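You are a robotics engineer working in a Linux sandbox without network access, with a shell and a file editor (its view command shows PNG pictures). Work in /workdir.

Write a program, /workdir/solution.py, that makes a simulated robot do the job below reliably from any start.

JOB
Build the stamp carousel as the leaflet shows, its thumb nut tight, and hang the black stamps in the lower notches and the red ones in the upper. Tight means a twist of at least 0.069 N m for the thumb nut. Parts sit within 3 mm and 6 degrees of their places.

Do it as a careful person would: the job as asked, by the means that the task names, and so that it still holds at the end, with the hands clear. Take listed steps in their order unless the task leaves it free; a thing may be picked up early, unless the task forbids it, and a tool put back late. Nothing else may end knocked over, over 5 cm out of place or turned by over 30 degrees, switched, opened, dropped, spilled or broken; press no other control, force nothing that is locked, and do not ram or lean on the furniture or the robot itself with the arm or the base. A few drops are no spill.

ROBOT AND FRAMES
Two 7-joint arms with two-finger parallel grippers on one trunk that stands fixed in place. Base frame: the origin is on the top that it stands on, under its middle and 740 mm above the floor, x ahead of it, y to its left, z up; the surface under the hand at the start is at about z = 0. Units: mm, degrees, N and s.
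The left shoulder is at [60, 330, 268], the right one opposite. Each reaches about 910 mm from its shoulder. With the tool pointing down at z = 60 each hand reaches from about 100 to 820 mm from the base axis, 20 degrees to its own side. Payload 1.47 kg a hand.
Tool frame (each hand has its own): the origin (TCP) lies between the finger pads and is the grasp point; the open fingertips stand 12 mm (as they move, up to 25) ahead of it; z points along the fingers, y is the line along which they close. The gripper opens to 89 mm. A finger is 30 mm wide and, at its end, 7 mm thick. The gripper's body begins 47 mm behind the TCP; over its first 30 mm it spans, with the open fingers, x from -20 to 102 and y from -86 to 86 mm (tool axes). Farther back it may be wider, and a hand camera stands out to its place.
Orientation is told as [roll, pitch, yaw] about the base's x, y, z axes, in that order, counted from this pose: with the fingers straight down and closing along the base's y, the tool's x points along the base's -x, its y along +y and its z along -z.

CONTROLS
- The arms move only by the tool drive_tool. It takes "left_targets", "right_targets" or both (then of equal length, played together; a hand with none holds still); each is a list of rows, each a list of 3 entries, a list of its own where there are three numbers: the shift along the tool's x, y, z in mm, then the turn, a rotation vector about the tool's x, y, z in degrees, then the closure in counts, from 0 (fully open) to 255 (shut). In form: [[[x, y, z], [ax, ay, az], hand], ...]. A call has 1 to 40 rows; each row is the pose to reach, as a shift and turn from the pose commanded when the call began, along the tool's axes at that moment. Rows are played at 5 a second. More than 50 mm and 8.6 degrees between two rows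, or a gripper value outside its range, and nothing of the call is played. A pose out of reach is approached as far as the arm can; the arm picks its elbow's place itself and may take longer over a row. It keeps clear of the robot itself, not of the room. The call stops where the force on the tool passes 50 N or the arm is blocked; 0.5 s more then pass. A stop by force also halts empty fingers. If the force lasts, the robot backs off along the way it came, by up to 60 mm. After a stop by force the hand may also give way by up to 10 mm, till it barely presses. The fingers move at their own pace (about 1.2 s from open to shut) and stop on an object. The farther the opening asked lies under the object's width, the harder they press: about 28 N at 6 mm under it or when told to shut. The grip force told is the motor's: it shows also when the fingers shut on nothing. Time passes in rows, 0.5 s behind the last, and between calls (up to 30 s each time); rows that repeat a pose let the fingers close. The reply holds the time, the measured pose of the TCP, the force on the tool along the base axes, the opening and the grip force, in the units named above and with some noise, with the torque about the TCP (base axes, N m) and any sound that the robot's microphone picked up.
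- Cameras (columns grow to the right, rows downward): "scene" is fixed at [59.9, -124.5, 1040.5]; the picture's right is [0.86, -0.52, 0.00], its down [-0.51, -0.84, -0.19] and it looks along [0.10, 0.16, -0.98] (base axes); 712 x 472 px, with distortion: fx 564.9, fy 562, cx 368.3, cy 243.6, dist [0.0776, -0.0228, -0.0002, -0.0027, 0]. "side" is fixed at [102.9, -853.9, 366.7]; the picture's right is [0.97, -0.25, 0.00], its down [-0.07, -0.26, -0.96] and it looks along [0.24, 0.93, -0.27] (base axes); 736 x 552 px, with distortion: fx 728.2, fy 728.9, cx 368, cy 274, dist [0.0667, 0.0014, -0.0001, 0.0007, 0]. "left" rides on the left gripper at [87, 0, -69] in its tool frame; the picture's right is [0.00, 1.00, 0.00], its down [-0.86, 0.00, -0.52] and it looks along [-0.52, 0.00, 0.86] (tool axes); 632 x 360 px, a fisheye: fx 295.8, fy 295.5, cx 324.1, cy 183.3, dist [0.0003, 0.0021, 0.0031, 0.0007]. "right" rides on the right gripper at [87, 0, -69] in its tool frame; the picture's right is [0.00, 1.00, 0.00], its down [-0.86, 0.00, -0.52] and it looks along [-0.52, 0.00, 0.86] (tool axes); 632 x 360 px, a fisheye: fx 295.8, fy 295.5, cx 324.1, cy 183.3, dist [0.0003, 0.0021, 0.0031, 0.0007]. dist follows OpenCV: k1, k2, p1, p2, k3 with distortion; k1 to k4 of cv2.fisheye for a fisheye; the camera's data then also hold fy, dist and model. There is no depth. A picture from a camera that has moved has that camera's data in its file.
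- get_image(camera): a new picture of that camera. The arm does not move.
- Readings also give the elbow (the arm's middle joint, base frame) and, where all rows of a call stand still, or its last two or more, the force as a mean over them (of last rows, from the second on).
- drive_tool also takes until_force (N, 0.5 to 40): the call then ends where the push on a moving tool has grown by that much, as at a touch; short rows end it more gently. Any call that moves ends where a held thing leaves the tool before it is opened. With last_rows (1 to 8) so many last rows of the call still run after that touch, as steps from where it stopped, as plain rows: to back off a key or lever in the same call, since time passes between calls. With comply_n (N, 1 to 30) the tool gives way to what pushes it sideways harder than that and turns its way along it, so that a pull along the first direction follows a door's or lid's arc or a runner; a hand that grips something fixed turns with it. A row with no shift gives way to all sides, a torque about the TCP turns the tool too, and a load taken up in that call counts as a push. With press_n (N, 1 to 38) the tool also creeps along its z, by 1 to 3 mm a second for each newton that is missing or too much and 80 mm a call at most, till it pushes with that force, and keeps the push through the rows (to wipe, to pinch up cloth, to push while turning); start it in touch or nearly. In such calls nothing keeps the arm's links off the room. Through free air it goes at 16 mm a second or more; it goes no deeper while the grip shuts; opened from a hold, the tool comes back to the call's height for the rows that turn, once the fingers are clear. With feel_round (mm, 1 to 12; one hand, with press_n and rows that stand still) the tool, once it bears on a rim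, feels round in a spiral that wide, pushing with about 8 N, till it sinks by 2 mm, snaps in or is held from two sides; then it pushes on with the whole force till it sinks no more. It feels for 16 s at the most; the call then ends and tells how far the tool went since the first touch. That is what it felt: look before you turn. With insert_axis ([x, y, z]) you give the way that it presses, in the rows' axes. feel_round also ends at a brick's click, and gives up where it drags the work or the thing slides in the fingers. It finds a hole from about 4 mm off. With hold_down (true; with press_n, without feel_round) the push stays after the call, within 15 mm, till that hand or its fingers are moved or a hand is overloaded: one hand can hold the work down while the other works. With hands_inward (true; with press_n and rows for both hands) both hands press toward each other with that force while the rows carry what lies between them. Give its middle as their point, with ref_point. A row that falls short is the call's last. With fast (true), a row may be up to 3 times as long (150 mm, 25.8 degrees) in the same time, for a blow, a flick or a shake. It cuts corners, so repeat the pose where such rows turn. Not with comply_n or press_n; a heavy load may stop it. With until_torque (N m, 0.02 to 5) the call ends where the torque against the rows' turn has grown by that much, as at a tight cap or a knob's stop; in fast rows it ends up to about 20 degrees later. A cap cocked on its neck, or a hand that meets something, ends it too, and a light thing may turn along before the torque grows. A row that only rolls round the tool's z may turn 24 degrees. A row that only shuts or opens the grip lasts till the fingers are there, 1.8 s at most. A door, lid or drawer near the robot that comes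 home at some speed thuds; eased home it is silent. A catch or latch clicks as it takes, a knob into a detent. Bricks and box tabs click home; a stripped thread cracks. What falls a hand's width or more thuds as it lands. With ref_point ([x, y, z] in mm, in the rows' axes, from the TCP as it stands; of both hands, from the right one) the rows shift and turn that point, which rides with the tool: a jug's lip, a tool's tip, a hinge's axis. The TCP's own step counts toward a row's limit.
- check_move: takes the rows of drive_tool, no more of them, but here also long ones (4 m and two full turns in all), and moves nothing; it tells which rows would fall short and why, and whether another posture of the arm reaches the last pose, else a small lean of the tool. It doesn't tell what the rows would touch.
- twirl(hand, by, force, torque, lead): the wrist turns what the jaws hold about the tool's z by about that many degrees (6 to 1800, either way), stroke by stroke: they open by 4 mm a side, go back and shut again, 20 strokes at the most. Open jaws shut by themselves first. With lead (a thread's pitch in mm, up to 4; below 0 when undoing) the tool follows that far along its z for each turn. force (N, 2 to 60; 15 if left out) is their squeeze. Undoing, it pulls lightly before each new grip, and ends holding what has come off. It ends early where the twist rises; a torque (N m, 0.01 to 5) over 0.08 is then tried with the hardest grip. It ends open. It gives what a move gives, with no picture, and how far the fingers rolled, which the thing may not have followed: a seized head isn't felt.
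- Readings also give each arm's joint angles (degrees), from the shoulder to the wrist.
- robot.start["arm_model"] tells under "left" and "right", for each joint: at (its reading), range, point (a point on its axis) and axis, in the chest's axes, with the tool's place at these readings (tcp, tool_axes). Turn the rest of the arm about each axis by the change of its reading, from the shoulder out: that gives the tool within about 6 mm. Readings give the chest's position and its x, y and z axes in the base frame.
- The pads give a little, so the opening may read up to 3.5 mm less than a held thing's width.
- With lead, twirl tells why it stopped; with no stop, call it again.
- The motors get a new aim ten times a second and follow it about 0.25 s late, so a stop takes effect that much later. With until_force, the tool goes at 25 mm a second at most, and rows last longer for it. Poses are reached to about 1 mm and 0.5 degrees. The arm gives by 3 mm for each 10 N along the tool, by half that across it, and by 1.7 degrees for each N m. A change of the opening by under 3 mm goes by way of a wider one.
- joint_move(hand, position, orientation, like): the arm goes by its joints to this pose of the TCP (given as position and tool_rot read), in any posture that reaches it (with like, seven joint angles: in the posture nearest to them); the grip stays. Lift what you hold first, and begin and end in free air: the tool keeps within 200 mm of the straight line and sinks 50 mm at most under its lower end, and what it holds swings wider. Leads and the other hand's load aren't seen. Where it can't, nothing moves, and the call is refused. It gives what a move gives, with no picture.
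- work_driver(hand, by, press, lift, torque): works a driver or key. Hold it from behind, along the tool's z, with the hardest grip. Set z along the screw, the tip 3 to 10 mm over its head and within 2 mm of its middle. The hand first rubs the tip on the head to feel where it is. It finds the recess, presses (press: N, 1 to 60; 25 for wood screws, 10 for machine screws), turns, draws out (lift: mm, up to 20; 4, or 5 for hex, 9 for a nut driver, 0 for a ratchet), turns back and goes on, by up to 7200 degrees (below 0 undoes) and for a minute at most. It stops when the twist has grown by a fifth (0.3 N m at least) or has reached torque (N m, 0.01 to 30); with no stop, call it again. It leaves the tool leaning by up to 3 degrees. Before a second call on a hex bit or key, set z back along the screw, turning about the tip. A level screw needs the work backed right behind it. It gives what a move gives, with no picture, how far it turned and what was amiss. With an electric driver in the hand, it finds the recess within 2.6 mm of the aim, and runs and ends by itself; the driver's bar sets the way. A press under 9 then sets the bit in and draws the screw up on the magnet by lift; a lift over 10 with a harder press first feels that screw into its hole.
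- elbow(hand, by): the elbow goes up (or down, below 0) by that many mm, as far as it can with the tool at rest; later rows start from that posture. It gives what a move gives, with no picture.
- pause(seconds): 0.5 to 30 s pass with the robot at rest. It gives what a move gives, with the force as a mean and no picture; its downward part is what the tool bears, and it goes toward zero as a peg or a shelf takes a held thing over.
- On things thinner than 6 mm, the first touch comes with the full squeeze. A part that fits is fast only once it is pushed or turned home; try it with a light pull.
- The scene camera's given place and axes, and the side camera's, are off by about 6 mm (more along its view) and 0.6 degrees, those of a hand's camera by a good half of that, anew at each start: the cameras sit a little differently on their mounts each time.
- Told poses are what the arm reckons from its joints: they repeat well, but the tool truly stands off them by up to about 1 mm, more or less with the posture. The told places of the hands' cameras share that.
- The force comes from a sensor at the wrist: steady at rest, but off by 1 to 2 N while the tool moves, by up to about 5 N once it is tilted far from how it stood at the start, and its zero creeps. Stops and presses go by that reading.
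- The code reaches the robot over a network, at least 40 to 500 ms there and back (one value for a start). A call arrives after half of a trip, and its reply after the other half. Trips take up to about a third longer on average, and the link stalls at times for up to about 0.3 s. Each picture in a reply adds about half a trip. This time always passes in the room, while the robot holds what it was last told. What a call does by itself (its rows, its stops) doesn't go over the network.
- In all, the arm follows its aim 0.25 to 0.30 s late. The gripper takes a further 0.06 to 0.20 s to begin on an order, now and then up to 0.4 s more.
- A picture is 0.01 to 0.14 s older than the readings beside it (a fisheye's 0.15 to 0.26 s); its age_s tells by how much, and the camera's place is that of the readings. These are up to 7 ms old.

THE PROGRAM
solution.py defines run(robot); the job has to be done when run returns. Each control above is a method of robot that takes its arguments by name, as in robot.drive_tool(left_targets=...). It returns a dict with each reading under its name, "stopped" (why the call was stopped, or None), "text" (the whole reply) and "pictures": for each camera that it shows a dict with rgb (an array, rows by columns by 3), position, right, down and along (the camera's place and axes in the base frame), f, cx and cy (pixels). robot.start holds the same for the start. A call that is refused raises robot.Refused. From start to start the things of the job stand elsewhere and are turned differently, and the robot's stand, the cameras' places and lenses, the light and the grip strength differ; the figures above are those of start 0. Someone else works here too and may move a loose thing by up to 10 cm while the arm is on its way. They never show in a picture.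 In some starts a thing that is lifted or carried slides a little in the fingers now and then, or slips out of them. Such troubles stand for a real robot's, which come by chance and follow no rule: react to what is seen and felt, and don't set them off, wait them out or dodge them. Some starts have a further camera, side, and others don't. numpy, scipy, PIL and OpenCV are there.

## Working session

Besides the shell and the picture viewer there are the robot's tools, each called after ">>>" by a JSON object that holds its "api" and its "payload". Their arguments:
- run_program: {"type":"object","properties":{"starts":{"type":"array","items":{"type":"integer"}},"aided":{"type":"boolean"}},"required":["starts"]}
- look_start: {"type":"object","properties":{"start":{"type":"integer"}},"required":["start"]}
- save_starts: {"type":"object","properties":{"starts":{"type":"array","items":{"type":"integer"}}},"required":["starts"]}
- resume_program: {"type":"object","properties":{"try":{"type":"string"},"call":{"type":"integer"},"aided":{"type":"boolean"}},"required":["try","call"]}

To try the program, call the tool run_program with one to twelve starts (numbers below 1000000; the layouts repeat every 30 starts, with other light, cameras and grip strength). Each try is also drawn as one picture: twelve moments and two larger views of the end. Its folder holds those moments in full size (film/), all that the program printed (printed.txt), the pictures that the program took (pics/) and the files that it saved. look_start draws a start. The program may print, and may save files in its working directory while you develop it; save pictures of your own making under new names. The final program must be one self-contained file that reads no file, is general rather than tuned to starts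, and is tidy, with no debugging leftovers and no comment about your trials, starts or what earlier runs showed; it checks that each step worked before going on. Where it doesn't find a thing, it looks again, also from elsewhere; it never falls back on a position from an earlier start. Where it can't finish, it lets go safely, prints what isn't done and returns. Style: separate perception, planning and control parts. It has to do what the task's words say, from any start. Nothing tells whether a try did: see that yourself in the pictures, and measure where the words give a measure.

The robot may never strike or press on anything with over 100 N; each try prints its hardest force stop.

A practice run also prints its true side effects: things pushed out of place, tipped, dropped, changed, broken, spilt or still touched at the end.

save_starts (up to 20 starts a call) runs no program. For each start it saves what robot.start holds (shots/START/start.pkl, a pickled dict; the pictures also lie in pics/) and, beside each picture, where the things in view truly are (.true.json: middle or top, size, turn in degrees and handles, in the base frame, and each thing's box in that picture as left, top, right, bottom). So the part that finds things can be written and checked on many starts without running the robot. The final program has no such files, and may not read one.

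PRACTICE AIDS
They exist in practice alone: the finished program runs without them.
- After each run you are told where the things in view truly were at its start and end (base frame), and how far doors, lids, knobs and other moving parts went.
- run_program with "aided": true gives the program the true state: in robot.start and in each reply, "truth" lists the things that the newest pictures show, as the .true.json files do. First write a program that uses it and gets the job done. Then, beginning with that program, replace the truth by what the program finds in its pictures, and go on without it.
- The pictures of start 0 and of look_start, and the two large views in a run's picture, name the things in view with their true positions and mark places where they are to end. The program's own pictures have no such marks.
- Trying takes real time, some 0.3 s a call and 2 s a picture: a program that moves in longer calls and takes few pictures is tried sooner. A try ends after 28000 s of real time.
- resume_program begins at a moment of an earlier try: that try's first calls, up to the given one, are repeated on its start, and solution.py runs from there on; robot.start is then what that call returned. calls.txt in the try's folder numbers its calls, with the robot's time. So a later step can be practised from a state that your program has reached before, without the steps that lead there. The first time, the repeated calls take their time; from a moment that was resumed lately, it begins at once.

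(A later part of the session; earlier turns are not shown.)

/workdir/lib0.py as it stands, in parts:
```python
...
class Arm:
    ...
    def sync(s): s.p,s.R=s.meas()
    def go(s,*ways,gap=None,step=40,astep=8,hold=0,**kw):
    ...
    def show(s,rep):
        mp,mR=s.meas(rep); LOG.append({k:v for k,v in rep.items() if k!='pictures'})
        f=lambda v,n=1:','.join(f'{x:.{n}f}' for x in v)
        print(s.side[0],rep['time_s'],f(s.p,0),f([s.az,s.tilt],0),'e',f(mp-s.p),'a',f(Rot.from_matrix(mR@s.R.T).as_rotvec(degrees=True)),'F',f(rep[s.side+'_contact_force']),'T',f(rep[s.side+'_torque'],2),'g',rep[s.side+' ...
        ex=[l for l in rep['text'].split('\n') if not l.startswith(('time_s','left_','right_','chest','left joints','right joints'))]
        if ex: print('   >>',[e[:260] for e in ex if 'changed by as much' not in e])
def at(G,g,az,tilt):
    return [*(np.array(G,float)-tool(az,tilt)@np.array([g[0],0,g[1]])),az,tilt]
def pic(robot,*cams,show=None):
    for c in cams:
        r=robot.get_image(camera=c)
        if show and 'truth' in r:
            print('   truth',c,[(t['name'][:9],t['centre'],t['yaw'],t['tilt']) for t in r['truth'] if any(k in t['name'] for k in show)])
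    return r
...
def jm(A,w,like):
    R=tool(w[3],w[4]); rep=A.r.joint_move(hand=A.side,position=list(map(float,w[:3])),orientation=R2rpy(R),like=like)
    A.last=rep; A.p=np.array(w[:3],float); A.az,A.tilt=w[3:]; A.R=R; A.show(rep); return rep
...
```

>>> {"api": "resume_program", "payload": {"try": "runs/006_start0", "call": 52, "aided": true}}

```text
start 0: the program ran to its end; ended at 94 s after 17 calls; force stops 0; side effects: sc sleeve2 is still touched; picture: runs/010_start0/film.png
truly, at the start (base frame, mm): carousel foot middle [271.0, -16.0, 107.0], turned -87.0 degrees; spacer sleeve middle [356.0, 93.0, 41.0], turned -87.0 degrees; large notched disc middle [294.0, 230.0, 17.0], turned -87.0 degrees; black rubber stamp middle [202.0, -145.0, 41.0], turned -87.0 degrees; black rubber stamp middle [208.0, -264.0, 41.0], turned -87.0 degrees; black rubber stamp middle [280.0, -201.0, 41.0], turned -87.0 degrees; black rubber stamp middle [285.0, -321.0, 41.0], turned -87.0 degrees; black rubber stamp middle [352.0, -137.0, 41.0], turned -87.0 degrees; black rubber stamp middle [357.0, -257.0, 41.0], turned -87.0 degrees; spacer sleeve middle [161.0, 284.0, 41.0], turned -87.0 degrees; small notched disc middle [195.0, 110.0, 17.0], turned -87.0 degrees; red rubber stamp middle [205.0, -205.0, 41.0], turned -87.0 degrees; red rubber stamp middle [210.0, -324.0, 41.0], turned -87.0 degrees; red rubber stamp middle [277.0, -141.0, 41.0], turned -87.0 degrees; red rubber stamp middle [282.0, -261.0, 41.0], turned -87.0 degrees; thumb nut middle [165.0, 214.0, 26.0], turned -87.0 degrees
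truly, at the end (base frame, mm): carousel foot middle [271.0, -16.0, 107.0], turned -87.0 degrees; spacer sleeve middle [271.0, -16.0, 59.0], turned -98.0 degrees; large notched disc middle [271.0, -15.0, 100.0], turned -87.0 degrees; black rubber stamp middle [202.0, -145.0, 41.0], turned -87.0 degrees; black rubber stamp middle [208.0, -264.0, 41.0], turned -87.0 degrees; black rubber stamp middle [280.0, -201.0, 41.0], turned -87.0 degrees; black rubber stamp middle [285.0, -321.0, 41.0], turned -87.0 degrees; black rubber stamp middle [352.0, -137.0, 41.0], turned -87.0 degrees; black rubber stamp middle [357.0, -257.0, 41.0], turned -87.0 degrees; spacer sleeve middle [273.0, -15.0, 223.0], turned -7.0 degrees; small notched disc middle [195.0, 110.0, 17.0], turned -87.0 degrees; red rubber stamp middle [205.0, -205.0, 41.0], turned -87.0 degrees; red rubber stamp middle [210.0, -324.0, 41.0], turned -87.0 degrees; red rubber stamp middle [277.0, -141.0, 41.0], turned -87.0 degrees; red rubber stamp middle [282.0, -261.0, 41.0], turned -87.0 degrees; thumb nut middle [165.0, 214.0, 26.0], turned -87.0 degrees
l 69.6 330,100,350 240,0 e -0.4,-1.0,0.0 a 0.1,0.2,-0.3 F 0.2,0.2,0.3 T -0.03,0.03,-0.01 g 44.8 0.1 q -59,-68,48,114,49,114,49 
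l 71.7 377,330,379 180,0 e 0.1,-0.2,-0.4 a 0.1,0.2,-0.1 F -0.3,-0.1,0.3 T -0.01,-0.05,-0.01 g 44.8 0.0 q -0,-30,0,120,0,90,-0 
l 74.7 170,281,138 160,40 e -0.6,0.6,-1.0 a -0.2,-0.0,-0.2 F 0.1,-0.1,0.5 T -0.01,-0.03,-0.02 g 44.8 0.1 q 11,-27,11,160,4,87,-3 
l 78.7 170,281,63 160,40 e 0.3,0.1,-0.0 a -0.2,-0.1,-0.1 F 0.2,-0.6,0.4 T 0.03,-0.04,-0.06 g 44.8 0.1 q 10,-13,12,164,4,68,-2 
l 80.9 170,281,63 160,40 e 0.2,0.1,-0.2 a -0.2,-0.1,-0.1 F -0.3,-0.7,0.4 T 0.05,-0.06,-0.08 g 16.8 20.9 q 10,-12,12,164,4,68,-2 
l 84.4 278,-8,270 240,40 e -0.5,-0.1,0.6 a 0.0,-0.0,0.0 F 0.1,-0.2,-0.1 T 0.04,0.00,-0.02 g 16.8 20.4 q 9,-23,25,137,53,72,71 
   truth left [('carousel ', [271.0, -16.0, 107.0], -87.0, 0), ('spacer sl', [271.0, -16.0, 59.0], -98.0, 0), ('spacer sl', [272.0, -16.0, 248.0], -7.0, 0)]
l 86.8 278,-8,258 240,40 e -0.3,-0.3,2.0 a 0.0,-0.1,-0.1 F 0.1,0.4,0.1 T -0.02,-0.03,0.01 g 16.8 20.7 q 9,-22,25,138,53,70,70 STOP
   >> []
l 88.6 278,-8,252 240,40 e -0.2,-0.0,-0.0 a 0.1,-0.1,-0.1 F -0.3,0.0,0.4 T 0.03,-0.04,0.00 g 16.8 20.3 q 9,-21,25,139,54,69,69 
l 89.9 278,-8,246 240,40 e -0.2,-0.2,-0.1 a -0.0,-0.1,-0.1 F -0.1,-0.1,1.0 T 0.01,0.02,-0.04 g 16.8 21.3 q 9,-21,26,140,54,68,68 
l 91.2 278,-8,240 240,40 e -0.2,-0.0,5.8 a 0.0,-0.0,-0.1 F -0.1,0.1,1.0 T -0.03,0.05,-0.04 g 16.8 20.9 q 9,-21,26,140,54,68,68 STOP
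   >> []
l 92.3 278,-8,228 240,40 e -0.3,-0.2,17.5 a 0.0,-0.0,-0.1 F -0.4,-0.4,0.5 T 0.03,0.01,-0.02 g 16.8 20.6 q 9,-21,26,140,54,68,68 STOP
   >> []
   truth left [('carousel ', [271.0, -16.0, 107.0], -87.0, 0), ('spacer sl', [271.0, -16.0, 59.0], -98.0, 0), ('spacer sl', [272.0, -15.0, 223.0], -7.0, 0)]
l 93.6 278,-8,158 240,40 e -0.5,-0.2,87.1 a 0.1,0.1,0.4 F -1.4,-0.2,0.5 T 0.05,0.04,-0.02 g 16.8 21.0 q 9,-21,26,140,54,68,69 STOP
   >> []
   truth left [('carousel ', [271.0, -16.0, 107.0], -87.0, 0), ('spacer sl', [271.0, -16.0, 59.0], -98.0, 0), ('spacer sl', [272.0, -15.0, 223.0], -7.0, 1)]
```

```bash
cd /workdir
tail -9 runs/010_start0/calls.txt | tr '\n' ';'
cat lib0.py > solution.py; cat >> solution.py <<'EOF'
def run(robot):
    R=Arm(robot,'right',0,0)
    L=Arm(robot,'left',240,40,11)
    F=[271,-16]; D=[294,230]; S=[161,284]; d=[195,110]; N=[165,214]
    g=(-2,12)
    ax=(L.R.T@[0,0,-1]).tolist()
    rep=robot.drive_tool(left_targets=[[[0,0,0],[0,0,0],L.grip]]*3,press_n=4,feel_round=2.5,insert_axis=ax); L.last=rep; L.show(rep); L.sync()
    pic(robot,'left',show=['foot','sleeve'])
    L.go([*L.p[:2],150],step=5,until_force=4); pic(robot,'left',show=['foot','sleeve'])
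    L.go(gap=45)
    L.go(L.p-60*L.R[:,2],[*(L.p-60*L.R[:,2])[:2],250]); pic(robot,'left',show=['foot','sleeve'])
    g=(9.6,20.8)
    L.go([250,150,250,200,35],at([*d,120],g,180,35)); pic(robot,'left')
    L.go(at([*d,50],g,180,35)); pic(robot,'left','side')
    L.go(at([*d,20],g,180,35),step=5,until_force=4)
    L.go(gap=17,hold=3); pic(robot,'left',show=['small'])
    L.go(at([*d,240],g,180,35),at([*F,207+12+8],g,270,35)); pic(robot,'left','side',show=['foot','small'])
    L.go(at([*F,180],g,270,35),step=3,until_force=3); pic(robot,'side',show=['foot','small'])
EOF
```

```text
61 84.6 s get_image;62 86.8 s drive_tool;63 88.6 s drive_tool;64 89.9 s drive_tool;65 91.2 s drive_tool;66 92.3 s drive_tool;67 92.4 s get_image;68 93.6 s drive_tool;69 93.8 s get_image;
```

>>> {"api": "resume_program", "payload": {"try": "runs/010_start0", "call": 65, "aided": true}}

```text
start 0: the program ran to its end; ended at 123 s after 20 calls; force stops 0; side effects: none; picture: runs/011_start0/film.png
truly, at the start (base frame, mm): carousel foot middle [271.0, -16.0, 107.0], turned -87.0 degrees; spacer sleeve middle [356.0, 93.0, 41.0], turned -87.0 degrees; large notched disc middle [294.0, 230.0, 17.0], turned -87.0 degrees; black rubber stamp middle [202.0, -145.0, 41.0], turned -87.0 degrees; black rubber stamp middle [208.0, -264.0, 41.0], turned -87.0 degrees; black rubber stamp middle [280.0, -201.0, 41.0], turned -87.0 degrees; black rubber stamp middle [285.0, -321.0, 41.0], turned -87.0 degrees; black rubber stamp middle [352.0, -137.0, 41.0], turned -87.0 degrees; black rubber stamp middle [357.0, -257.0, 41.0], turned -87.0 degrees; spacer sleeve middle [161.0, 284.0, 41.0], turned -87.0 degrees; small notched disc middle [195.0, 110.0, 17.0], turned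 -87.0 degrees; red rubber stamp middle [205.0, -205.0, 41.0], turned -87.0 degrees; red rubber stamp middle [210.0, -324.0, 41.0], turned -87.0 degrees; red rubber stamp middle [277.0, -141.0, 41.0], turned -87.0 degrees; red rubber stamp middle [282.0, -261.0, 41.0], turned -87.0 degrees; thumb nut middle [165.0, 214.0, 26.0], turned -87.0 degrees
truly, at the end (base frame, mm): carousel foot middle [271.0, -16.0, 107.0], turned -87.0 degrees; spacer sleeve middle [271.0, -16.0, 59.0], turned -98.0 degrees; large notched disc middle [271.0, -17.0, 100.0], turned -88.0 degrees; black rubber stamp middle [202.0, -145.0, 41.0], turned -87.0 degrees; black rubber stamp middle [208.0, -264.0, 41.0], turned -87.0 degrees; black rubber stamp middle [280.0, -201.0, 41.0], turned -87.0 degrees; black rubber stamp middle [285.0, -321.0, 41.0], turned -87.0 degrees; black rubber stamp middle [352.0, -137.0, 41.0], turned -87.0 degrees; black rubber stamp middle [357.0, -257.0, 41.0], turned -87.0 degrees; spacer sleeve middle [271.0, -17.0, 142.0], turned -7.0 degrees; small notched disc middle [195.0, 110.0, 17.0], turned -87.0 degrees; red rubber stamp middle [205.0, -205.0, 41.0], turned -87.0 degrees; red rubber stamp middle [210.0, -324.0, 41.0], turned -87.0 degrees; red rubber stamp middle [277.0, -141.0, 41.0], turned -87.0 degrees; red rubber stamp middle [282.0, -261.0, 41.0], turned -87.0 degrees; thumb nut middle [165.0, 214.0, 26.0], turned -87.0 degrees
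l 100.1 278,-8,245 240,40 e -2.0,-1.0,-57.9 a 0.2,-0.5,-0.1 F 0.0,0.2,0.6 T 0.03,-0.05,0.01 g 16.8 20.3 q 10,-15,28,144,57,59,62 
   >> ['the left tool went since the first touch: [-1.4, -0.7, -58.0]']
   truth left [('carousel ', [271.0, -16.0, 107.0], -87.0, 0), ('spacer sl', [271.0, -16.0, 59.0], -98.0, 0), ('spacer sl', [271.0, -16.0, 165.0], -7.0, 0)]
l 102.4 276,-9,150 240,40 e 0.6,-0.1,13.8 a 0.3,-0.1,0.2 F 0.1,0.0,1.4 T 0.02,-0.01,-0.02 g 16.8 21.3 q 11,-12,29,145,59,55,60 STOP
   >> []
   truth left [('carousel ', [271.0, -16.0, 107.0], -87.0, 0), ('spacer sl', [271.0, -16.0, 59.0], -98.0, 0), ('spacer sl', [271.0, -16.0, 142.0], -7.0, 0)]
l 104.1 276,-9,164 240,40 e 0.2,0.2,-0.1 a -0.1,0.2,-0.2 F 0.1,0.2,0.4 T 0.00,-0.02,-0.01 g 44.8 0.0 q 11,-12,29,145,59,56,59 
l 105.6 295,25,250 240,40 e 0.4,1.0,-0.1 a -0.0,0.1,-0.2 F -0.1,0.3,0.3 T -0.03,-0.04,0.02 g 44.8 0.0 q 7,-21,22,139,51,72,65 
   truth left [('carousel ', [271.0, -16.0, 107.0], -87.0, 0), ('spacer sl', [271.0, -16.0, 59.0], -98.0, 0), ('spacer sl', [271.0, -16.0, 142.0], -7.0, 0)]
l 108.6 199,110,143 180,35 e 0.1,0.8,0.1 a -0.3,0.1,-0.2 F -0.3,0.1,1.0 T -0.03,-0.11,0.00 g 44.8 0.1 q 15,-13,23,146,26,78,24 
l 110.0 199,110,73 180,35 e -0.5,0.5,-0.4 a 0.0,0.2,-0.0 F -0.2,-0.3,0.4 T 0.03,-0.07,-0.03 g 44.8 0.0 q 16,-2,25,149,25,63,22 
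l 112.0 199,110,43 180,35 e 0.7,-0.1,19.5 a -0.2,-0.1,-0.1 F -0.4,0.3,2.0 T -0.10,-0.11,-0.02 g 45.2 0.4 q 16,0,25,149,25,61,22 STOP
   >> []
l 113.5 200,110,62 180,35 e -0.7,0.4,0.2 a 0.0,0.3,-0.1 F -0.4,0.2,0.6 T -0.04,-0.11,0.00 g 17.2 0.1 q 16,0,25,149,25,61,22 
   truth left [('small not', [195.0, 110.0, 17.0], -87.0, 0)]
l 118.0 271,-12,250 270,35 e 0.2,0.4,-0.0 a 0.2,0.2,-0.2 F -0.2,0.1,0.8 T 0.03,-0.03,0.00 g 17.2 0.1 q 7,-39,36,149,62,56,97 
   truth left [('carousel ', [271.0, -16.0, 107.0], -87.0, 0), ('small not', [195.0, 110.0, 17.0], -87.0, 0)]
   truth side [('carousel ', [271.0, -16.0, 107.0], -87.0, 0), ('small not', [195.0, 110.0, 17.0], -87.0, 0)]
l 122.4 271,-12,203 270,35 e 0.6,0.2,-0.1 a -0.0,0.4,-0.1 F 0.3,0.3,0.9 T 0.02,0.03,-0.04 g 16.8 0.1 q 7,-34,41,153,69,48,91 
   truth side [('carousel ', [271.0, -16.0, 107.0], -87.0, 0), ('small not', [195.0, 110.0, 17.0], -87.0, 0)]
```

```bash
cd /workdir
grep -n "105.6" runs/011_start0/calls.txt
cat lib0.py > solution.py; cat >> solution.py <<'EOF'
def run(robot):
    R=Arm(robot,'right',0,0)
    L=Arm(robot,'left',240,40,45)
    F=[271,-16.5]; D=[294,230]; S=[161,284]; d=[195,110]; N=[165,214]
    g=(9.6,20.8)
    L.go([250,150,250,240,35],at([*d,120],g,240,35)); pic(robot,'left')
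    L.go(at([*d,50],g,240,35)); pic(robot,'left')
    L.go(at([*d,20],g,240,35),step=5,until_force=4)
    L.go(gap=17,hold=3); pic(robot,'left',show=['small'])
    L.go(at([*d,240],g,240,35),at([*F,207+12+8],g,240,35)); pic(robot,'left',show=['foot','small'])
    L.go(at([*F,180],g,240,35),step=3,until_force=3); pic(robot,'left',show=['foot','small'])
    L.go(gap=45)
    L.go(L.p-60*L.R[:,2],[*(L.p-60*L.R[:,2])[:2],300]); pic(robot,'left',show=['foot','small'])
    L.go([330,200,350,220,0])
    jm(L,[300,560,380,200,0],[42,-57,-45,114,-38,108,19])
    R.go([290,-16,330,0,0],gap=60); pic(robot,'right')
    R.go([230,150,300,0,0],[N[0]+40,N[1],150,0,0]); pic(robot,'right')
    R.go([*N,110,0,0]); pic(robot,'right')
    R.go([*N,54,0,0],step=8,until_force=4); pic(robot,'right')
    R.go(gap=24,hold=3); pic(robot,'right','side',show=['nut'])
    R.go([*N,100],[200,150,280],[*F,207+46+8]); pic(robot,'right','side',show=['nut','foot'])
    R.go([*F,207+46-20],step=2,until_force=3); pic(robot,'right','side',show=['nut','foot'])
EOF
```

```text
71:71 105.6 s drive_tool
```

>>> {"api": "resume_program", "payload": {"try": "runs/011_start0", "call": 71, "aided": true}}

```text
start 0: the program ran to its end; ended at 149 s after 33 calls; force stops 0; side effects: sc knob is still touched; picture: runs/012_start0/film.png
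truly, at the start (base frame, mm): carousel foot middle [271.0, -16.0, 107.0], turned -87.0 degrees; spacer sleeve middle [356.0, 93.0, 41.0], turned -87.0 degrees; large notched disc middle [294.0, 230.0, 17.0], turned -87.0 degrees; black rubber stamp middle [202.0, -145.0, 41.0], turned -87.0 degrees; black rubber stamp middle [208.0, -264.0, 41.0], turned -87.0 degrees; black rubber stamp middle [280.0, -201.0, 41.0], turned -87.0 degrees; black rubber stamp middle [285.0, -321.0, 41.0], turned -87.0 degrees; black rubber stamp middle [352.0, -137.0, 41.0], turned -87.0 degrees; black rubber stamp middle [357.0, -257.0, 41.0], turned -87.0 degrees; spacer sleeve middle [161.0, 284.0, 41.0], turned -87.0 degrees; small notched disc middle [195.0, 110.0, 17.0], turned -87.0 degrees; red rubber stamp middle [205.0, -205.0, 41.0], turned -87.0 degrees; red rubber stamp middle [210.0, -324.0, 41.0], turned -87.0 degrees; red rubber stamp middle [277.0, -141.0, 41.0], turned -87.0 degrees; red rubber stamp middle [282.0, -261.0, 41.0], turned -87.0 degrees; thumb nut middle [165.0, 214.0, 26.0], turned -87.0 degrees
truly, at the end (base frame, mm): carousel foot middle [271.0, -16.0, 107.0], turned -87.0 degrees; spacer sleeve middle [271.0, -16.0, 59.0], turned -98.0 degrees; large notched disc middle [271.0, -16.0, 100.0], turned -88.0 degrees; black rubber stamp middle [202.0, -145.0, 41.0], turned -87.0 degrees; black rubber stamp middle [208.0, -264.0, 41.0], turned -87.0 degrees; black rubber stamp middle [280.0, -201.0, 41.0], turned -87.0 degrees; black rubber stamp middle [285.0, -321.0, 41.0], turned -87.0 degrees; black rubber stamp middle [352.0, -137.0, 41.0], turned -87.0 degrees; black rubber stamp middle [357.0, -257.0, 41.0], turned -87.0 degrees; spacer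 sleeve middle [271.0, -16.0, 142.0], turned -7.0 degrees; small notched disc middle [271.0, -16.0, 183.0], turned -89.0 degrees; red rubber stamp middle [205.0, -205.0, 41.0], turned -87.0 degrees; red rubber stamp middle [210.0, -324.0, 41.0], turned -87.0 degrees; red rubber stamp middle [277.0, -141.0, 41.0], turned -87.0 degrees; red rubber stamp middle [282.0, -261.0, 41.0], turned -87.0 degrees; thumb nut middle [271.0, -16.0, 218.0], turned -87.0 degrees
.2 26.5 q 8,-22,30,138,51,68,73 
   truth left [('carousel ', [271.0, -16.0, 107.0], -87.0, 0), ('small not', [271.0, -16.0, 224.0], -89.0, 1)]
l 120.6 273,-13,203 240,35 e 0.4,-0.4,6.3 a 0.1,-0.1,-0.1 F 0.1,0.4,1.0 T 0.00,-0.01,-0.01 g 23.2 26.4 q 8,-19,32,142,53,61,70 STOP
   >> []
   truth left [('carousel ', [271.0, -16.0, 107.0], -87.0, 0), ('small not', [271.0, -16.0, 183.0], -89.0, 0)]
l 122.4 273,-13,209 240,35 e 0.0,0.0,-0.1 a 0.1,-0.1,-0.1 F -0.1,0.1,0.6 T 0.03,-0.04,0.00 g 45.2 0.1 q 8,-19,32,142,53,61,70 
l 123.9 291,16,300 240,35 e -0.5,0.4,-0.1 a 0.0,-0.1,0.1 F -0.1,0.0,0.7 T 0.04,-0.05,-0.01 g 45.2 0.0 q 6,-25,24,133,46,78,74 
   truth left [('carousel ', [271.0, -16.0, 107.0], -87.0, 0), ('small not', [271.0, -16.0, 183.0], -90.0, 0)]
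l 126.0 330,200,350 220,0 e -0.8,1.0,-0.1 a -0.4,0.0,0.3 F -0.2,0.1,0.1 T -0.02,-0.03,0.00 g 45.2 0.1 q 1,-37,16,128,10,88,54 
l 128.2 300,560,380 200,0 e 0.2,0.9,-0.4 a -0.1,0.1,-0.1 F 0.4,0.3,0.6 T -0.05,0.04,-0.01 g 45.2 0.0 q 39,-54,-45,114,-36,106,16 
r 130.1 290,-16,330 0,0 e 0.3,0.6,0.4 a 0.0,0.0,-0.2 F -0.3,0.3,-0.2 T -0.04,-0.05,-0.01 g 60.1 0.0 q 86,-20,-27,118,-9,80,-118 
r 133.8 205,214,150 0,0 e 0.3,0.0,1.2 a 0.1,0.1,-0.2 F 0.1,-0.1,-0.4 T 0.03,0.01,0.00 g 60.1 0.0 q 91,23,-18,101,8,57,-110 
r 136.0 165,214,110 0,0 e 1.0,-0.3,-0.4 a 0.1,0.1,-0.2 F 0.2,0.2,-0.5 T -0.02,0.02,0.00 g 60.1 0.1 q 93,24,-16,106,9,51,-107 
r 139.2 165,214,54 0,0 e 0.6,-0.4,-0.1 a 0.1,0.1,-0.2 F -0.1,-0.3,-0.1 T 0.05,-0.03,0.01 g 60.1 0.0 q 93,30,-16,108,12,44,-108 
r 141.6 165,214,54 0,0 e 0.4,-0.2,0.0 a 0.1,0.1,-0.2 F -0.3,-0.2,-0.1 T 0.04,-0.03,0.00 g 31.6 27.2 q 93,30,-16,108,12,44,-108 
   truth right [('thumb nut', [165.0, 214.0, 26.0], -87.0, 0)]
   truth side [('thumb nut', [165.0, 214.0, 26.0], -87.0, 0)]
r 145.3 271,-16,261 0,0 e -0.1,-0.8,0.3 a 0.1,-0.0,-0.2 F -0.1,0.1,-0.6 T -0.02,-0.01,0.00 g 31.6 27.0 q 87,-22,-27,130,-10,69,-115 
   truth right [('carousel ', [271.0, -16.0, 107.0], -87.0, 0), ('thumb nut', [270.0, -17.0, 233.0], -87.0, 0)]
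   truth side [('carousel ', [271.0, -16.0, 107.0], -87.0, 0), ('thumb nut', [270.0, -17.0, 233.0], -87.0, 0)]
r 148.3 271,-16,233 0,0 e 0.4,0.4,12.8 a 0.0,0.0,-0.1 F 0.0,1.4,-0.1 T -0.05,-0.01,0.00 g 31.6 27.0 q 87,-21,-28,132,-10,67,-115 STOP
   >> []
   truth right [('carousel ', [271.0, -16.0, 107.0], -87.0, 0), ('thumb nut', [271.0, -16.0, 218.0], -87.0, 0)]
   truth side [('carousel ', [271.0, -16.0, 107.0], -87.0, 0), ('thumb nut', [271.0, -16.0, 218.0], -87.0, 0)]
```

```bash
cd /workdir
tail -4 runs/012_start0/calls.txt
cat lib0.py > solution.py; cat >> solution.py <<'EOF'
def run(robot):
    R=Arm(robot,'right',0,0,24)
    for by in (360,720,1800,1800):
        rep=robot.twirl(hand='right',by=by,force=15,torque=0.075,lead=1.0); R.last=rep; R.sync(); R.show(rep)
        print({k:v for k,v in rep.items() if k not in ('truth','text','pictures') and not k.startswith(('left_','right_','chest'))})
        pic(robot,'side',show=['nut','foot','disc'])
    pic(robot,'right')
EOF
```

```text
101 145.7 s get_image
102 148.3 s drive_tool
103 148.5 s get_image
104 148.7 s get_image
```

>>> {"api": "resume_program", "payload": {"try": "runs/012_start0", "call": 102, "aided": true}}

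```text
start 0: the program ran to its end; ended at 327 s after 9 calls; force stops 0; side effects: none; picture: runs/013_start0/film.png
truly, at the start (base frame, mm): carousel foot middle [271.0, -16.0, 107.0], turned -87.0 degrees; spacer sleeve middle [356.0, 93.0, 41.0], turned -87.0 degrees; large notched disc middle [294.0, 230.0, 17.0], turned -87.0 degrees; black rubber stamp middle [202.0, -145.0, 41.0], turned -87.0 degrees; black rubber stamp middle [208.0, -264.0, 41.0], turned -87.0 degrees; black rubber stamp middle [280.0, -201.0, 41.0], turned -87.0 degrees; black rubber stamp middle [285.0, -321.0, 41.0], turned -87.0 degrees; black rubber stamp middle [352.0, -137.0, 41.0], turned -87.0 degrees; black rubber stamp middle [357.0, -257.0, 41.0], turned -87.0 degrees; spacer sleeve middle [161.0, 284.0, 41.0], turned -87.0 degrees; small notched disc middle [195.0, 110.0, 17.0], turned -87.0 degrees; red rubber stamp middle [205.0, -205.0, 41.0], turned -87.0 degrees; red rubber stamp middle [210.0, -324.0, 41.0], turned -87.0 degrees; red rubber stamp middle [277.0, -141.0, 41.0], turned -87.0 degrees; red rubber stamp middle [282.0, -261.0, 41.0], turned -87.0 degrees; thumb nut middle [165.0, 214.0, 26.0], turned -87.0 degrees
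truly, at the end (base frame, mm): carousel foot middle [271.0, -16.0, 107.0], turned -88.0 degrees; spacer sleeve middle [271.0, -16.0, 58.0], turned -99.0 degrees; large notched disc middle [271.0, -15.0, 100.0], turned -88.0 degrees; black rubber stamp middle [202.0, -145.0, 41.0], turned -87.0 degrees; black rubber stamp middle [208.0, -264.0, 41.0], turned -87.0 degrees; black rubber stamp middle [280.0, -201.0, 41.0], turned -87.0 degrees; black rubber stamp middle [285.0, -321.0, 41.0], turned -87.0 degrees; black rubber stamp middle [352.0, -137.0, 41.0], turned -87.0 degrees; black rubber stamp middle [357.0, -257.0, 41.0], turned -87.0 degrees; spacer sleeve middle [271.0, -16.0, 141.0], turned -7.0 degrees; small notched disc middle [271.0, -16.0, 183.0], turned -90.0 degrees; red rubber stamp middle [205.0, -205.0, 41.0], turned -87.0 degrees; red rubber stamp middle [210.0, -324.0, 41.0], turned -87.0 degrees; red rubber stamp middle [277.0, -141.0, 41.0], turned -87.0 degrees; red rubber stamp middle [282.0, -261.0, 41.0], turned -87.0 degrees; thumb nut middle [271.0, -16.0, 209.0], turned 90.0 degrees
r 168.6 271,-16,244 0,0 e 0.0,0.0,0.0 a 0.0,0.0,0.0 F -0.1,0.0,0.0 T 0.01,-0.01,0.00 g 47.2 0.1 q 42,-19,12,133,4,66,52 
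   >> ['fingers rolled: 360.0', 'strokes: 3']
{'stopped': None, 'time_s': 168.6, 'fingers rolled': 360.0, 'strokes': 3}
   truth side [('carousel ', [271.0, -16.0, 107.0], -87.0, 0), ('large not', [271.0, -16.0, 100.0], -88.0, 0), ('small not', [271.0, -16.0, 183.0], -90.0, 0), ('thumb nut', [271.0, -16.0, 216.0], -87.0, 0)]
r 221.9 271,-17,242 0,0 e 0.0,0.0,0.0 a 0.0,0.0,0.0 F 0.4,-0.3,-0.3 T 0.05,0.07,0.01 g 47.2 0.0 q 29,-20,24,133,9,65,48 
   >> ['fingers rolled: 720.0', 'strokes: 6']
{'stopped': None, 'time_s': 221.9, 'fingers rolled': 720.0, 'strokes': 6}
   truth side [('carousel ', [271.0, -16.0, 107.0], -87.0, 0), ('large not', [271.0, -16.0, 100.0], -88.0, 0), ('small not', [271.0, -16.0, 183.0], -90.0, 0), ('thumb nut', [271.0, -16.0, 214.0], -87.0, 0)]
r 291.1 271,-16,240 0,0 e 0.0,0.0,0.0 a 0.0,0.0,0.0 F 0.3,-0.2,-0.5 T 0.03,0.05,0.00 g 46.8 0.1 q -5,-32,52,132,27,70,174 
   >> ['fingers rolled: 1040.0', 'strokes: 7']
{'stopped': None, 'time_s': 291.1, 'fingers rolled': 1040.0, 'strokes': 7}
   truth side [('carousel ', [271.0, -16.0, 107.0], -88.0, 0), ('large not', [271.0, -15.0, 100.0], -88.0, 0), ('small not', [271.0, -16.0, 183.0], -90.0, 0), ('thumb nut', [271.0, -16.0, 210.0], -47.0, 0)]
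r 326.7 270,-16,239 0,0 e 0.0,0.0,0.0 a 0.0,0.0,0.0 F 0.4,-0.4,-0.2 T 0.07,0.05,0.01 g 46.8 0.0 q 23,-22,30,134,12,65,48 STOP
   >> ['fingers rolled: 205.0', 'strokes: 4', 'stopped: the twist at the wrist rose to the torque asked for']
{'stopped': 'the twist at the wrist rose to the torque asked for', 'time_s': 326.7, 'fingers rolled': 205.0, 'strokes': 4}
   truth side [('carousel ', [271.0, -16.0, 107.0], -88.0, 0), ('large not', [271.0, -15.0, 100.0], -88.0, 0), ('small not', [271.0, -16.0, 183.0], -90.0, 0), ('thumb nut', [271.0, -16.0, 209.0], 90.0, 0)]
```

```bash
cd /workdir
tail -9 runs/013_start0/calls.txt
cat lib0.py > solution.py; cat >> solution.py <<'EOF'
def run(robot):
    s=robot.start
    az=s['right_tool_rot'][2]; print(s['text'])
    R=Arm(robot,'right',az,0,47)
    R.go(gap=24,hold=3)
    for k in range(16):
        R.go([*R.p,R.az-4],hold=4)
        if k%4==3: pic(robot,'side',show=['nut','foot','large'])
    R.go(gap=47,hold=2); pic(robot,'side',show=['nut','foot','large'])
EOF
```

```text
103 168.6 s twirl
104 168.7 s get_image
105 221.9 s twirl
106 222.0 s get_image
107 291.1 s twirl
108 291.2 s get_image
109 326.7 s twirl
110 326.9 s get_image
111 327.1 s get_image
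```

>>> {"api": "resume_program", "payload": {"try": "runs/013_start0", "call": 109, "aided": true}}

```text
start 0: the program ran to its end; ended at 359 s after 23 calls; force stops 0; side effects: none; picture: runs/014_start0/film.png
truly, at the start (base frame, mm): carousel foot middle [271.0, -16.0, 107.0], turned -87.0 degrees; spacer sleeve middle [356.0, 93.0, 41.0], turned -87.0 degrees; large notched disc middle [294.0, 230.0, 17.0], turned -87.0 degrees; black rubber stamp middle [202.0, -145.0, 41.0], turned -87.0 degrees; black rubber stamp middle [208.0, -264.0, 41.0], turned -87.0 degrees; black rubber stamp middle [280.0, -201.0, 41.0], turned -87.0 degrees; black rubber stamp middle [285.0, -321.0, 41.0], turned -87.0 degrees; black rubber stamp middle [352.0, -137.0, 41.0], turned -87.0 degrees; black rubber stamp middle [357.0, -257.0, 41.0], turned -87.0 degrees; spacer sleeve middle [161.0, 284.0, 41.0], turned -87.0 degrees; small notched disc middle [195.0, 110.0, 17.0], turned -87.0 degrees; red rubber stamp middle [205.0, -205.0, 41.0], turned -87.0 degrees; red rubber stamp middle [210.0, -324.0, 41.0], turned -87.0 degrees; red rubber stamp middle [277.0, -141.0, 41.0], turned -87.0 degrees; red rubber stamp middle [282.0, -261.0, 41.0], turned -87.0 degrees; thumb nut middle [165.0, 214.0, 26.0], turned -87.0 degrees
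truly, at the end (base frame, mm): carousel foot middle [271.0, -17.0, 107.0], turned -100.0 degrees; spacer sleeve middle [271.0, -17.0, 58.0], turned -111.0 degrees; large notched disc middle [271.0, -16.0, 100.0], turned -101.0 degrees; black rubber stamp middle [202.0, -145.0, 41.0], turned -87.0 degrees; black rubber stamp middle [208.0, -264.0, 41.0], turned -87.0 degrees; black rubber stamp middle [280.0, -201.0, 41.0], turned -87.0 degrees; black rubber stamp middle [285.0, -321.0, 41.0], turned -87.0 degrees; black rubber stamp middle [352.0, -137.0, 41.0], turned -87.0 degrees; black rubber stamp middle [357.0, -257.0, 41.0], turned -87.0 degrees; spacer sleeve middle [272.0, -16.0, 141.0], turned -21.0 degrees; small notched disc middle [272.0, -16.0, 183.0], turned -103.0 degrees; red rubber stamp middle [205.0, -204.0, 41.0], turned -87.0 degrees; red rubber stamp middle [210.0, -324.0, 41.0], turned -87.0 degrees; red rubber stamp middle [277.0, -141.0, 41.0], turned -87.0 degrees; red rubber stamp middle [282.0, -261.0, 41.0], turned -87.0 degrees; thumb nut middle [271.0, -17.0, 209.0], turned 39.0 degrees
,-0.3,-0.2 T 0.03,0.02,0.10 g 31.2 27.6 q 20,-22,32,133,13,66,64 
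   truth side [('carousel ', [271.0, -16.0, 107.0], -88.0, 0), ('large not', [271.0, -15.0, 100.0], -88.0, 0), ('thumb nut', [271.0, -16.0, 209.0], 74.0, 0)]
r 337.7 270,-17,239 157,0 e 0.0,0.4,0.0 a 0.2,0.0,-0.0 F 0.1,-0.5,-0.5 T 0.07,0.03,0.13 g 31.2 26.9 q 19,-22,33,133,13,66,68 
r 339.4 270,-17,239 153,0 e -0.1,0.5,0.0 a 0.2,-0.1,0.1 F 0.5,-0.6,-0.3 T 0.04,0.06,0.16 g 31.2 27.5 q 18,-22,34,133,13,66,72 
r 341.1 270,-17,239 149,0 e -0.1,0.5,0.0 a 0.1,-0.1,0.3 F 0.2,-0.3,-0.1 T 0.03,0.06,0.17 g 31.2 27.7 q 18,-22,34,133,14,66,75 
r 342.9 270,-17,239 145,0 e 0.0,0.5,0.1 a 0.2,-0.1,0.3 F 0.4,-0.6,0.0 T 0.04,0.03,0.21 g 31.2 27.2 q 17,-22,35,133,14,66,79 
   truth side [('carousel ', [271.0, -16.0, 107.0], -88.0, 0), ('large not', [271.0, -15.0, 100.0], -88.0, 0), ('thumb nut', [271.0, -16.0, 209.0], 62.0, 0)]
r 344.8 270,-17,239 141,0 e 0.0,1.0,0.4 a 0.1,-0.1,0.4 F 0.2,-0.2,-0.4 T 0.04,0.05,0.26 g 30.8 27.1 q 16,-23,36,133,14,66,82 
r 346.5 270,-17,239 137,0 e 0.9,-0.4,0.5 a 0.1,-0.2,-0.2 F 2.9,-0.5,-0.5 T 0.04,0.01,0.03 g 30.8 27.5 q 16,-23,36,133,14,66,87 
r 348.2 270,-17,239 133,0 e -0.4,0.6,0.6 a 0.0,0.0,0.1 F -2.0,-1.5,1.0 T 0.02,0.06,0.02 g 30.8 27.5 q 15,-23,37,133,15,66,90 
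r 350.0 270,-17,239 129,0 e 0.5,0.3,0.5 a 0.1,-0.1,0.1 F 1.6,0.3,-0.6 T 0.06,0.03,0.20 g 30.8 26.6 q 14,-23,37,133,15,66,94 
   truth side [('carousel ', [271.0, -17.0, 107.0], -98.0, 0), ('large not', [272.0, -16.0, 100.0], -98.0, 0), ('thumb nut', [271.0, -17.0, 209.0], 49.0, 0)]
r 351.9 270,-17,239 125,0 e 0.4,0.4,0.6 a 0.1,-0.1,0.3 F 0.2,0.2,-0.3 T 0.01,0.09,0.27 g 30.8 26.9 q 13,-23,38,133,16,66,97 
r 353.7 270,-17,239 121,0 e 0.3,0.4,0.6 a 0.0,0.0,0.5 F 0.1,-0.5,-0.4 T 0.07,0.04,0.29 g 31.2 26.9 q 13,-24,39,133,16,67,101 
r 355.4 270,-17,239 117,0 e 0.3,0.5,0.6 a 0.0,0.0,0.6 F -0.4,-0.7,-0.4 T 0.06,0.02,0.29 g 31.2 27.3 q 12,-24,39,133,16,67,104 
r 357.1 270,-17,239 113,0 e 0.2,0.6,0.7 a 0.0,0.0,0.5 F 0.3,-0.4,-0.3 T 0.07,0.06,0.26 g 31.2 27.4 q 11,-24,40,133,16,67,108 
   truth side [('carousel ', [271.0, -17.0, 107.0], -100.0, 0), ('large not', [271.0, -16.0, 100.0], -101.0, 0), ('thumb nut', [271.0, -17.0, 209.0], 39.0, 0)]
r 359.0 270,-17,239 113,0 e 0.2,0.6,0.7 a 0.0,0.0,-0.1 F 0.2,-0.2,-0.5 T 0.03,0.03,0.00 g 46.8 0.1 q 11,-24,40,133,17,67,109 
   truth side [('carousel ', [271.0, -17.0, 107.0], -100.0, 0), ('large not', [271.0, -16.0, 100.0], -101.0, 0), ('thumb nut', [271.0, -17.0, 209.0], 39.0, 0)]
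```

```bash
cd /workdir; cat $(ls -d runs/* | tail -1)/printed.txt | grep -v "^left\|^chest" | cut -c1-170 | head -22
```

```text
time_s: 326.7
right_position: [270.5, -16.6, 238.6]
right_tool_rot: [-0.8, 0.1, 177.1]
right_contact_force: [0.4, -0.4, -0.2]
right_mean force: [0.15, -0.36, -0.26]
right_torque: [0.07, 0.05, 0.01]
right_finger_gap: 46.8
right_grip_force: 0.1
right_joint angles: [22.7, -21.7, 29.8, 133.9, 12.2, 64.9, 48.5]
right_elbow: [-11.2, -331.1, 557.1]
fingers rolled: 205.0
strokes: 4
stopped: the twist at the wrist rose to the torque asked for
r 328.8 270,-17,239 177,0 e 0.0,0.4,0.1 a 0.1,-0.0,-0.1 F 0.4,-1.0,-0.7 T 0.27,0.06,0.01 g 31.2 27.7 q 22,-21,30,133,12,66,49 
r 330.5 270,-17,239 173,0 e 0.0,0.4,0.0 a 0.2,0.1,-0.1 F 0.4,-0.3,-0.5 T 0.04,0.05,0.04 g 31.2 27.1 q 22,-21,31,133,12,66,53 
r 332.3 270,-17,239 169,0 e 0.0,0.4,0.0 a 0.2,0.1,-0.0 F 0.0,-0.2,-0.7 T 0.04,0.03,0.06 g 31.2 27.7 q 21,-21,31,133,12,66,56 
r 334.0 270,-17,239 165,0 e 0.0,0.4,0.0 a 0.2,0.0,-0.1 F 0.1,-0.5,-0.5 T 0.08,0.01,0.07 g 31.2 26.9 q 20,-22,32,133,12,66,60 
r 335.7 270,-17,239 161,0 e 0.0,0.4,0.0 a 0.2,0.0,-0.0 F 0.1,-0.3,-0.2 T 0.03,0.02,0.10 g 31.2 27.6 q 20,-22,32,133,13,66,64 
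   truth side [('carousel ', [271.0, -16.0, 107.0], -88.0, 0), ('large not', [271.0, -15.0, 100.0], -88.0, 0), ('thumb nut', [271.0, -16.0, 209.0], 74.0, 0)]
r 337.7 270,-17,239 157,0 e 0.0,0.4,0.0 a 0.2,0.0,-0.0 F 0.1,-0.5,-0.5 T 0.07,0.03,0.13 g 31.2 26.9 q 19,-22,33,133,13,66,68 
r 339.4 270,-17,239 153,0 e -0.1,0.5,0.0 a 0.2,-0.1,0.1 F 0.5,-0.6,-0.3 T 0.04,0.06,0.16 g 31.2 27.5 q 18,-22,34,133,13,66,72 
r 341.1 270,-17,239 149,0 e -0.1,0.5,0.0 a 0.1,-0.1,0.3 F 0.2,-0.3,-0.1 T 0.03,0.06,0.17 g 31.2 27.7 q 18,-22,34,133,14,66,75 
```

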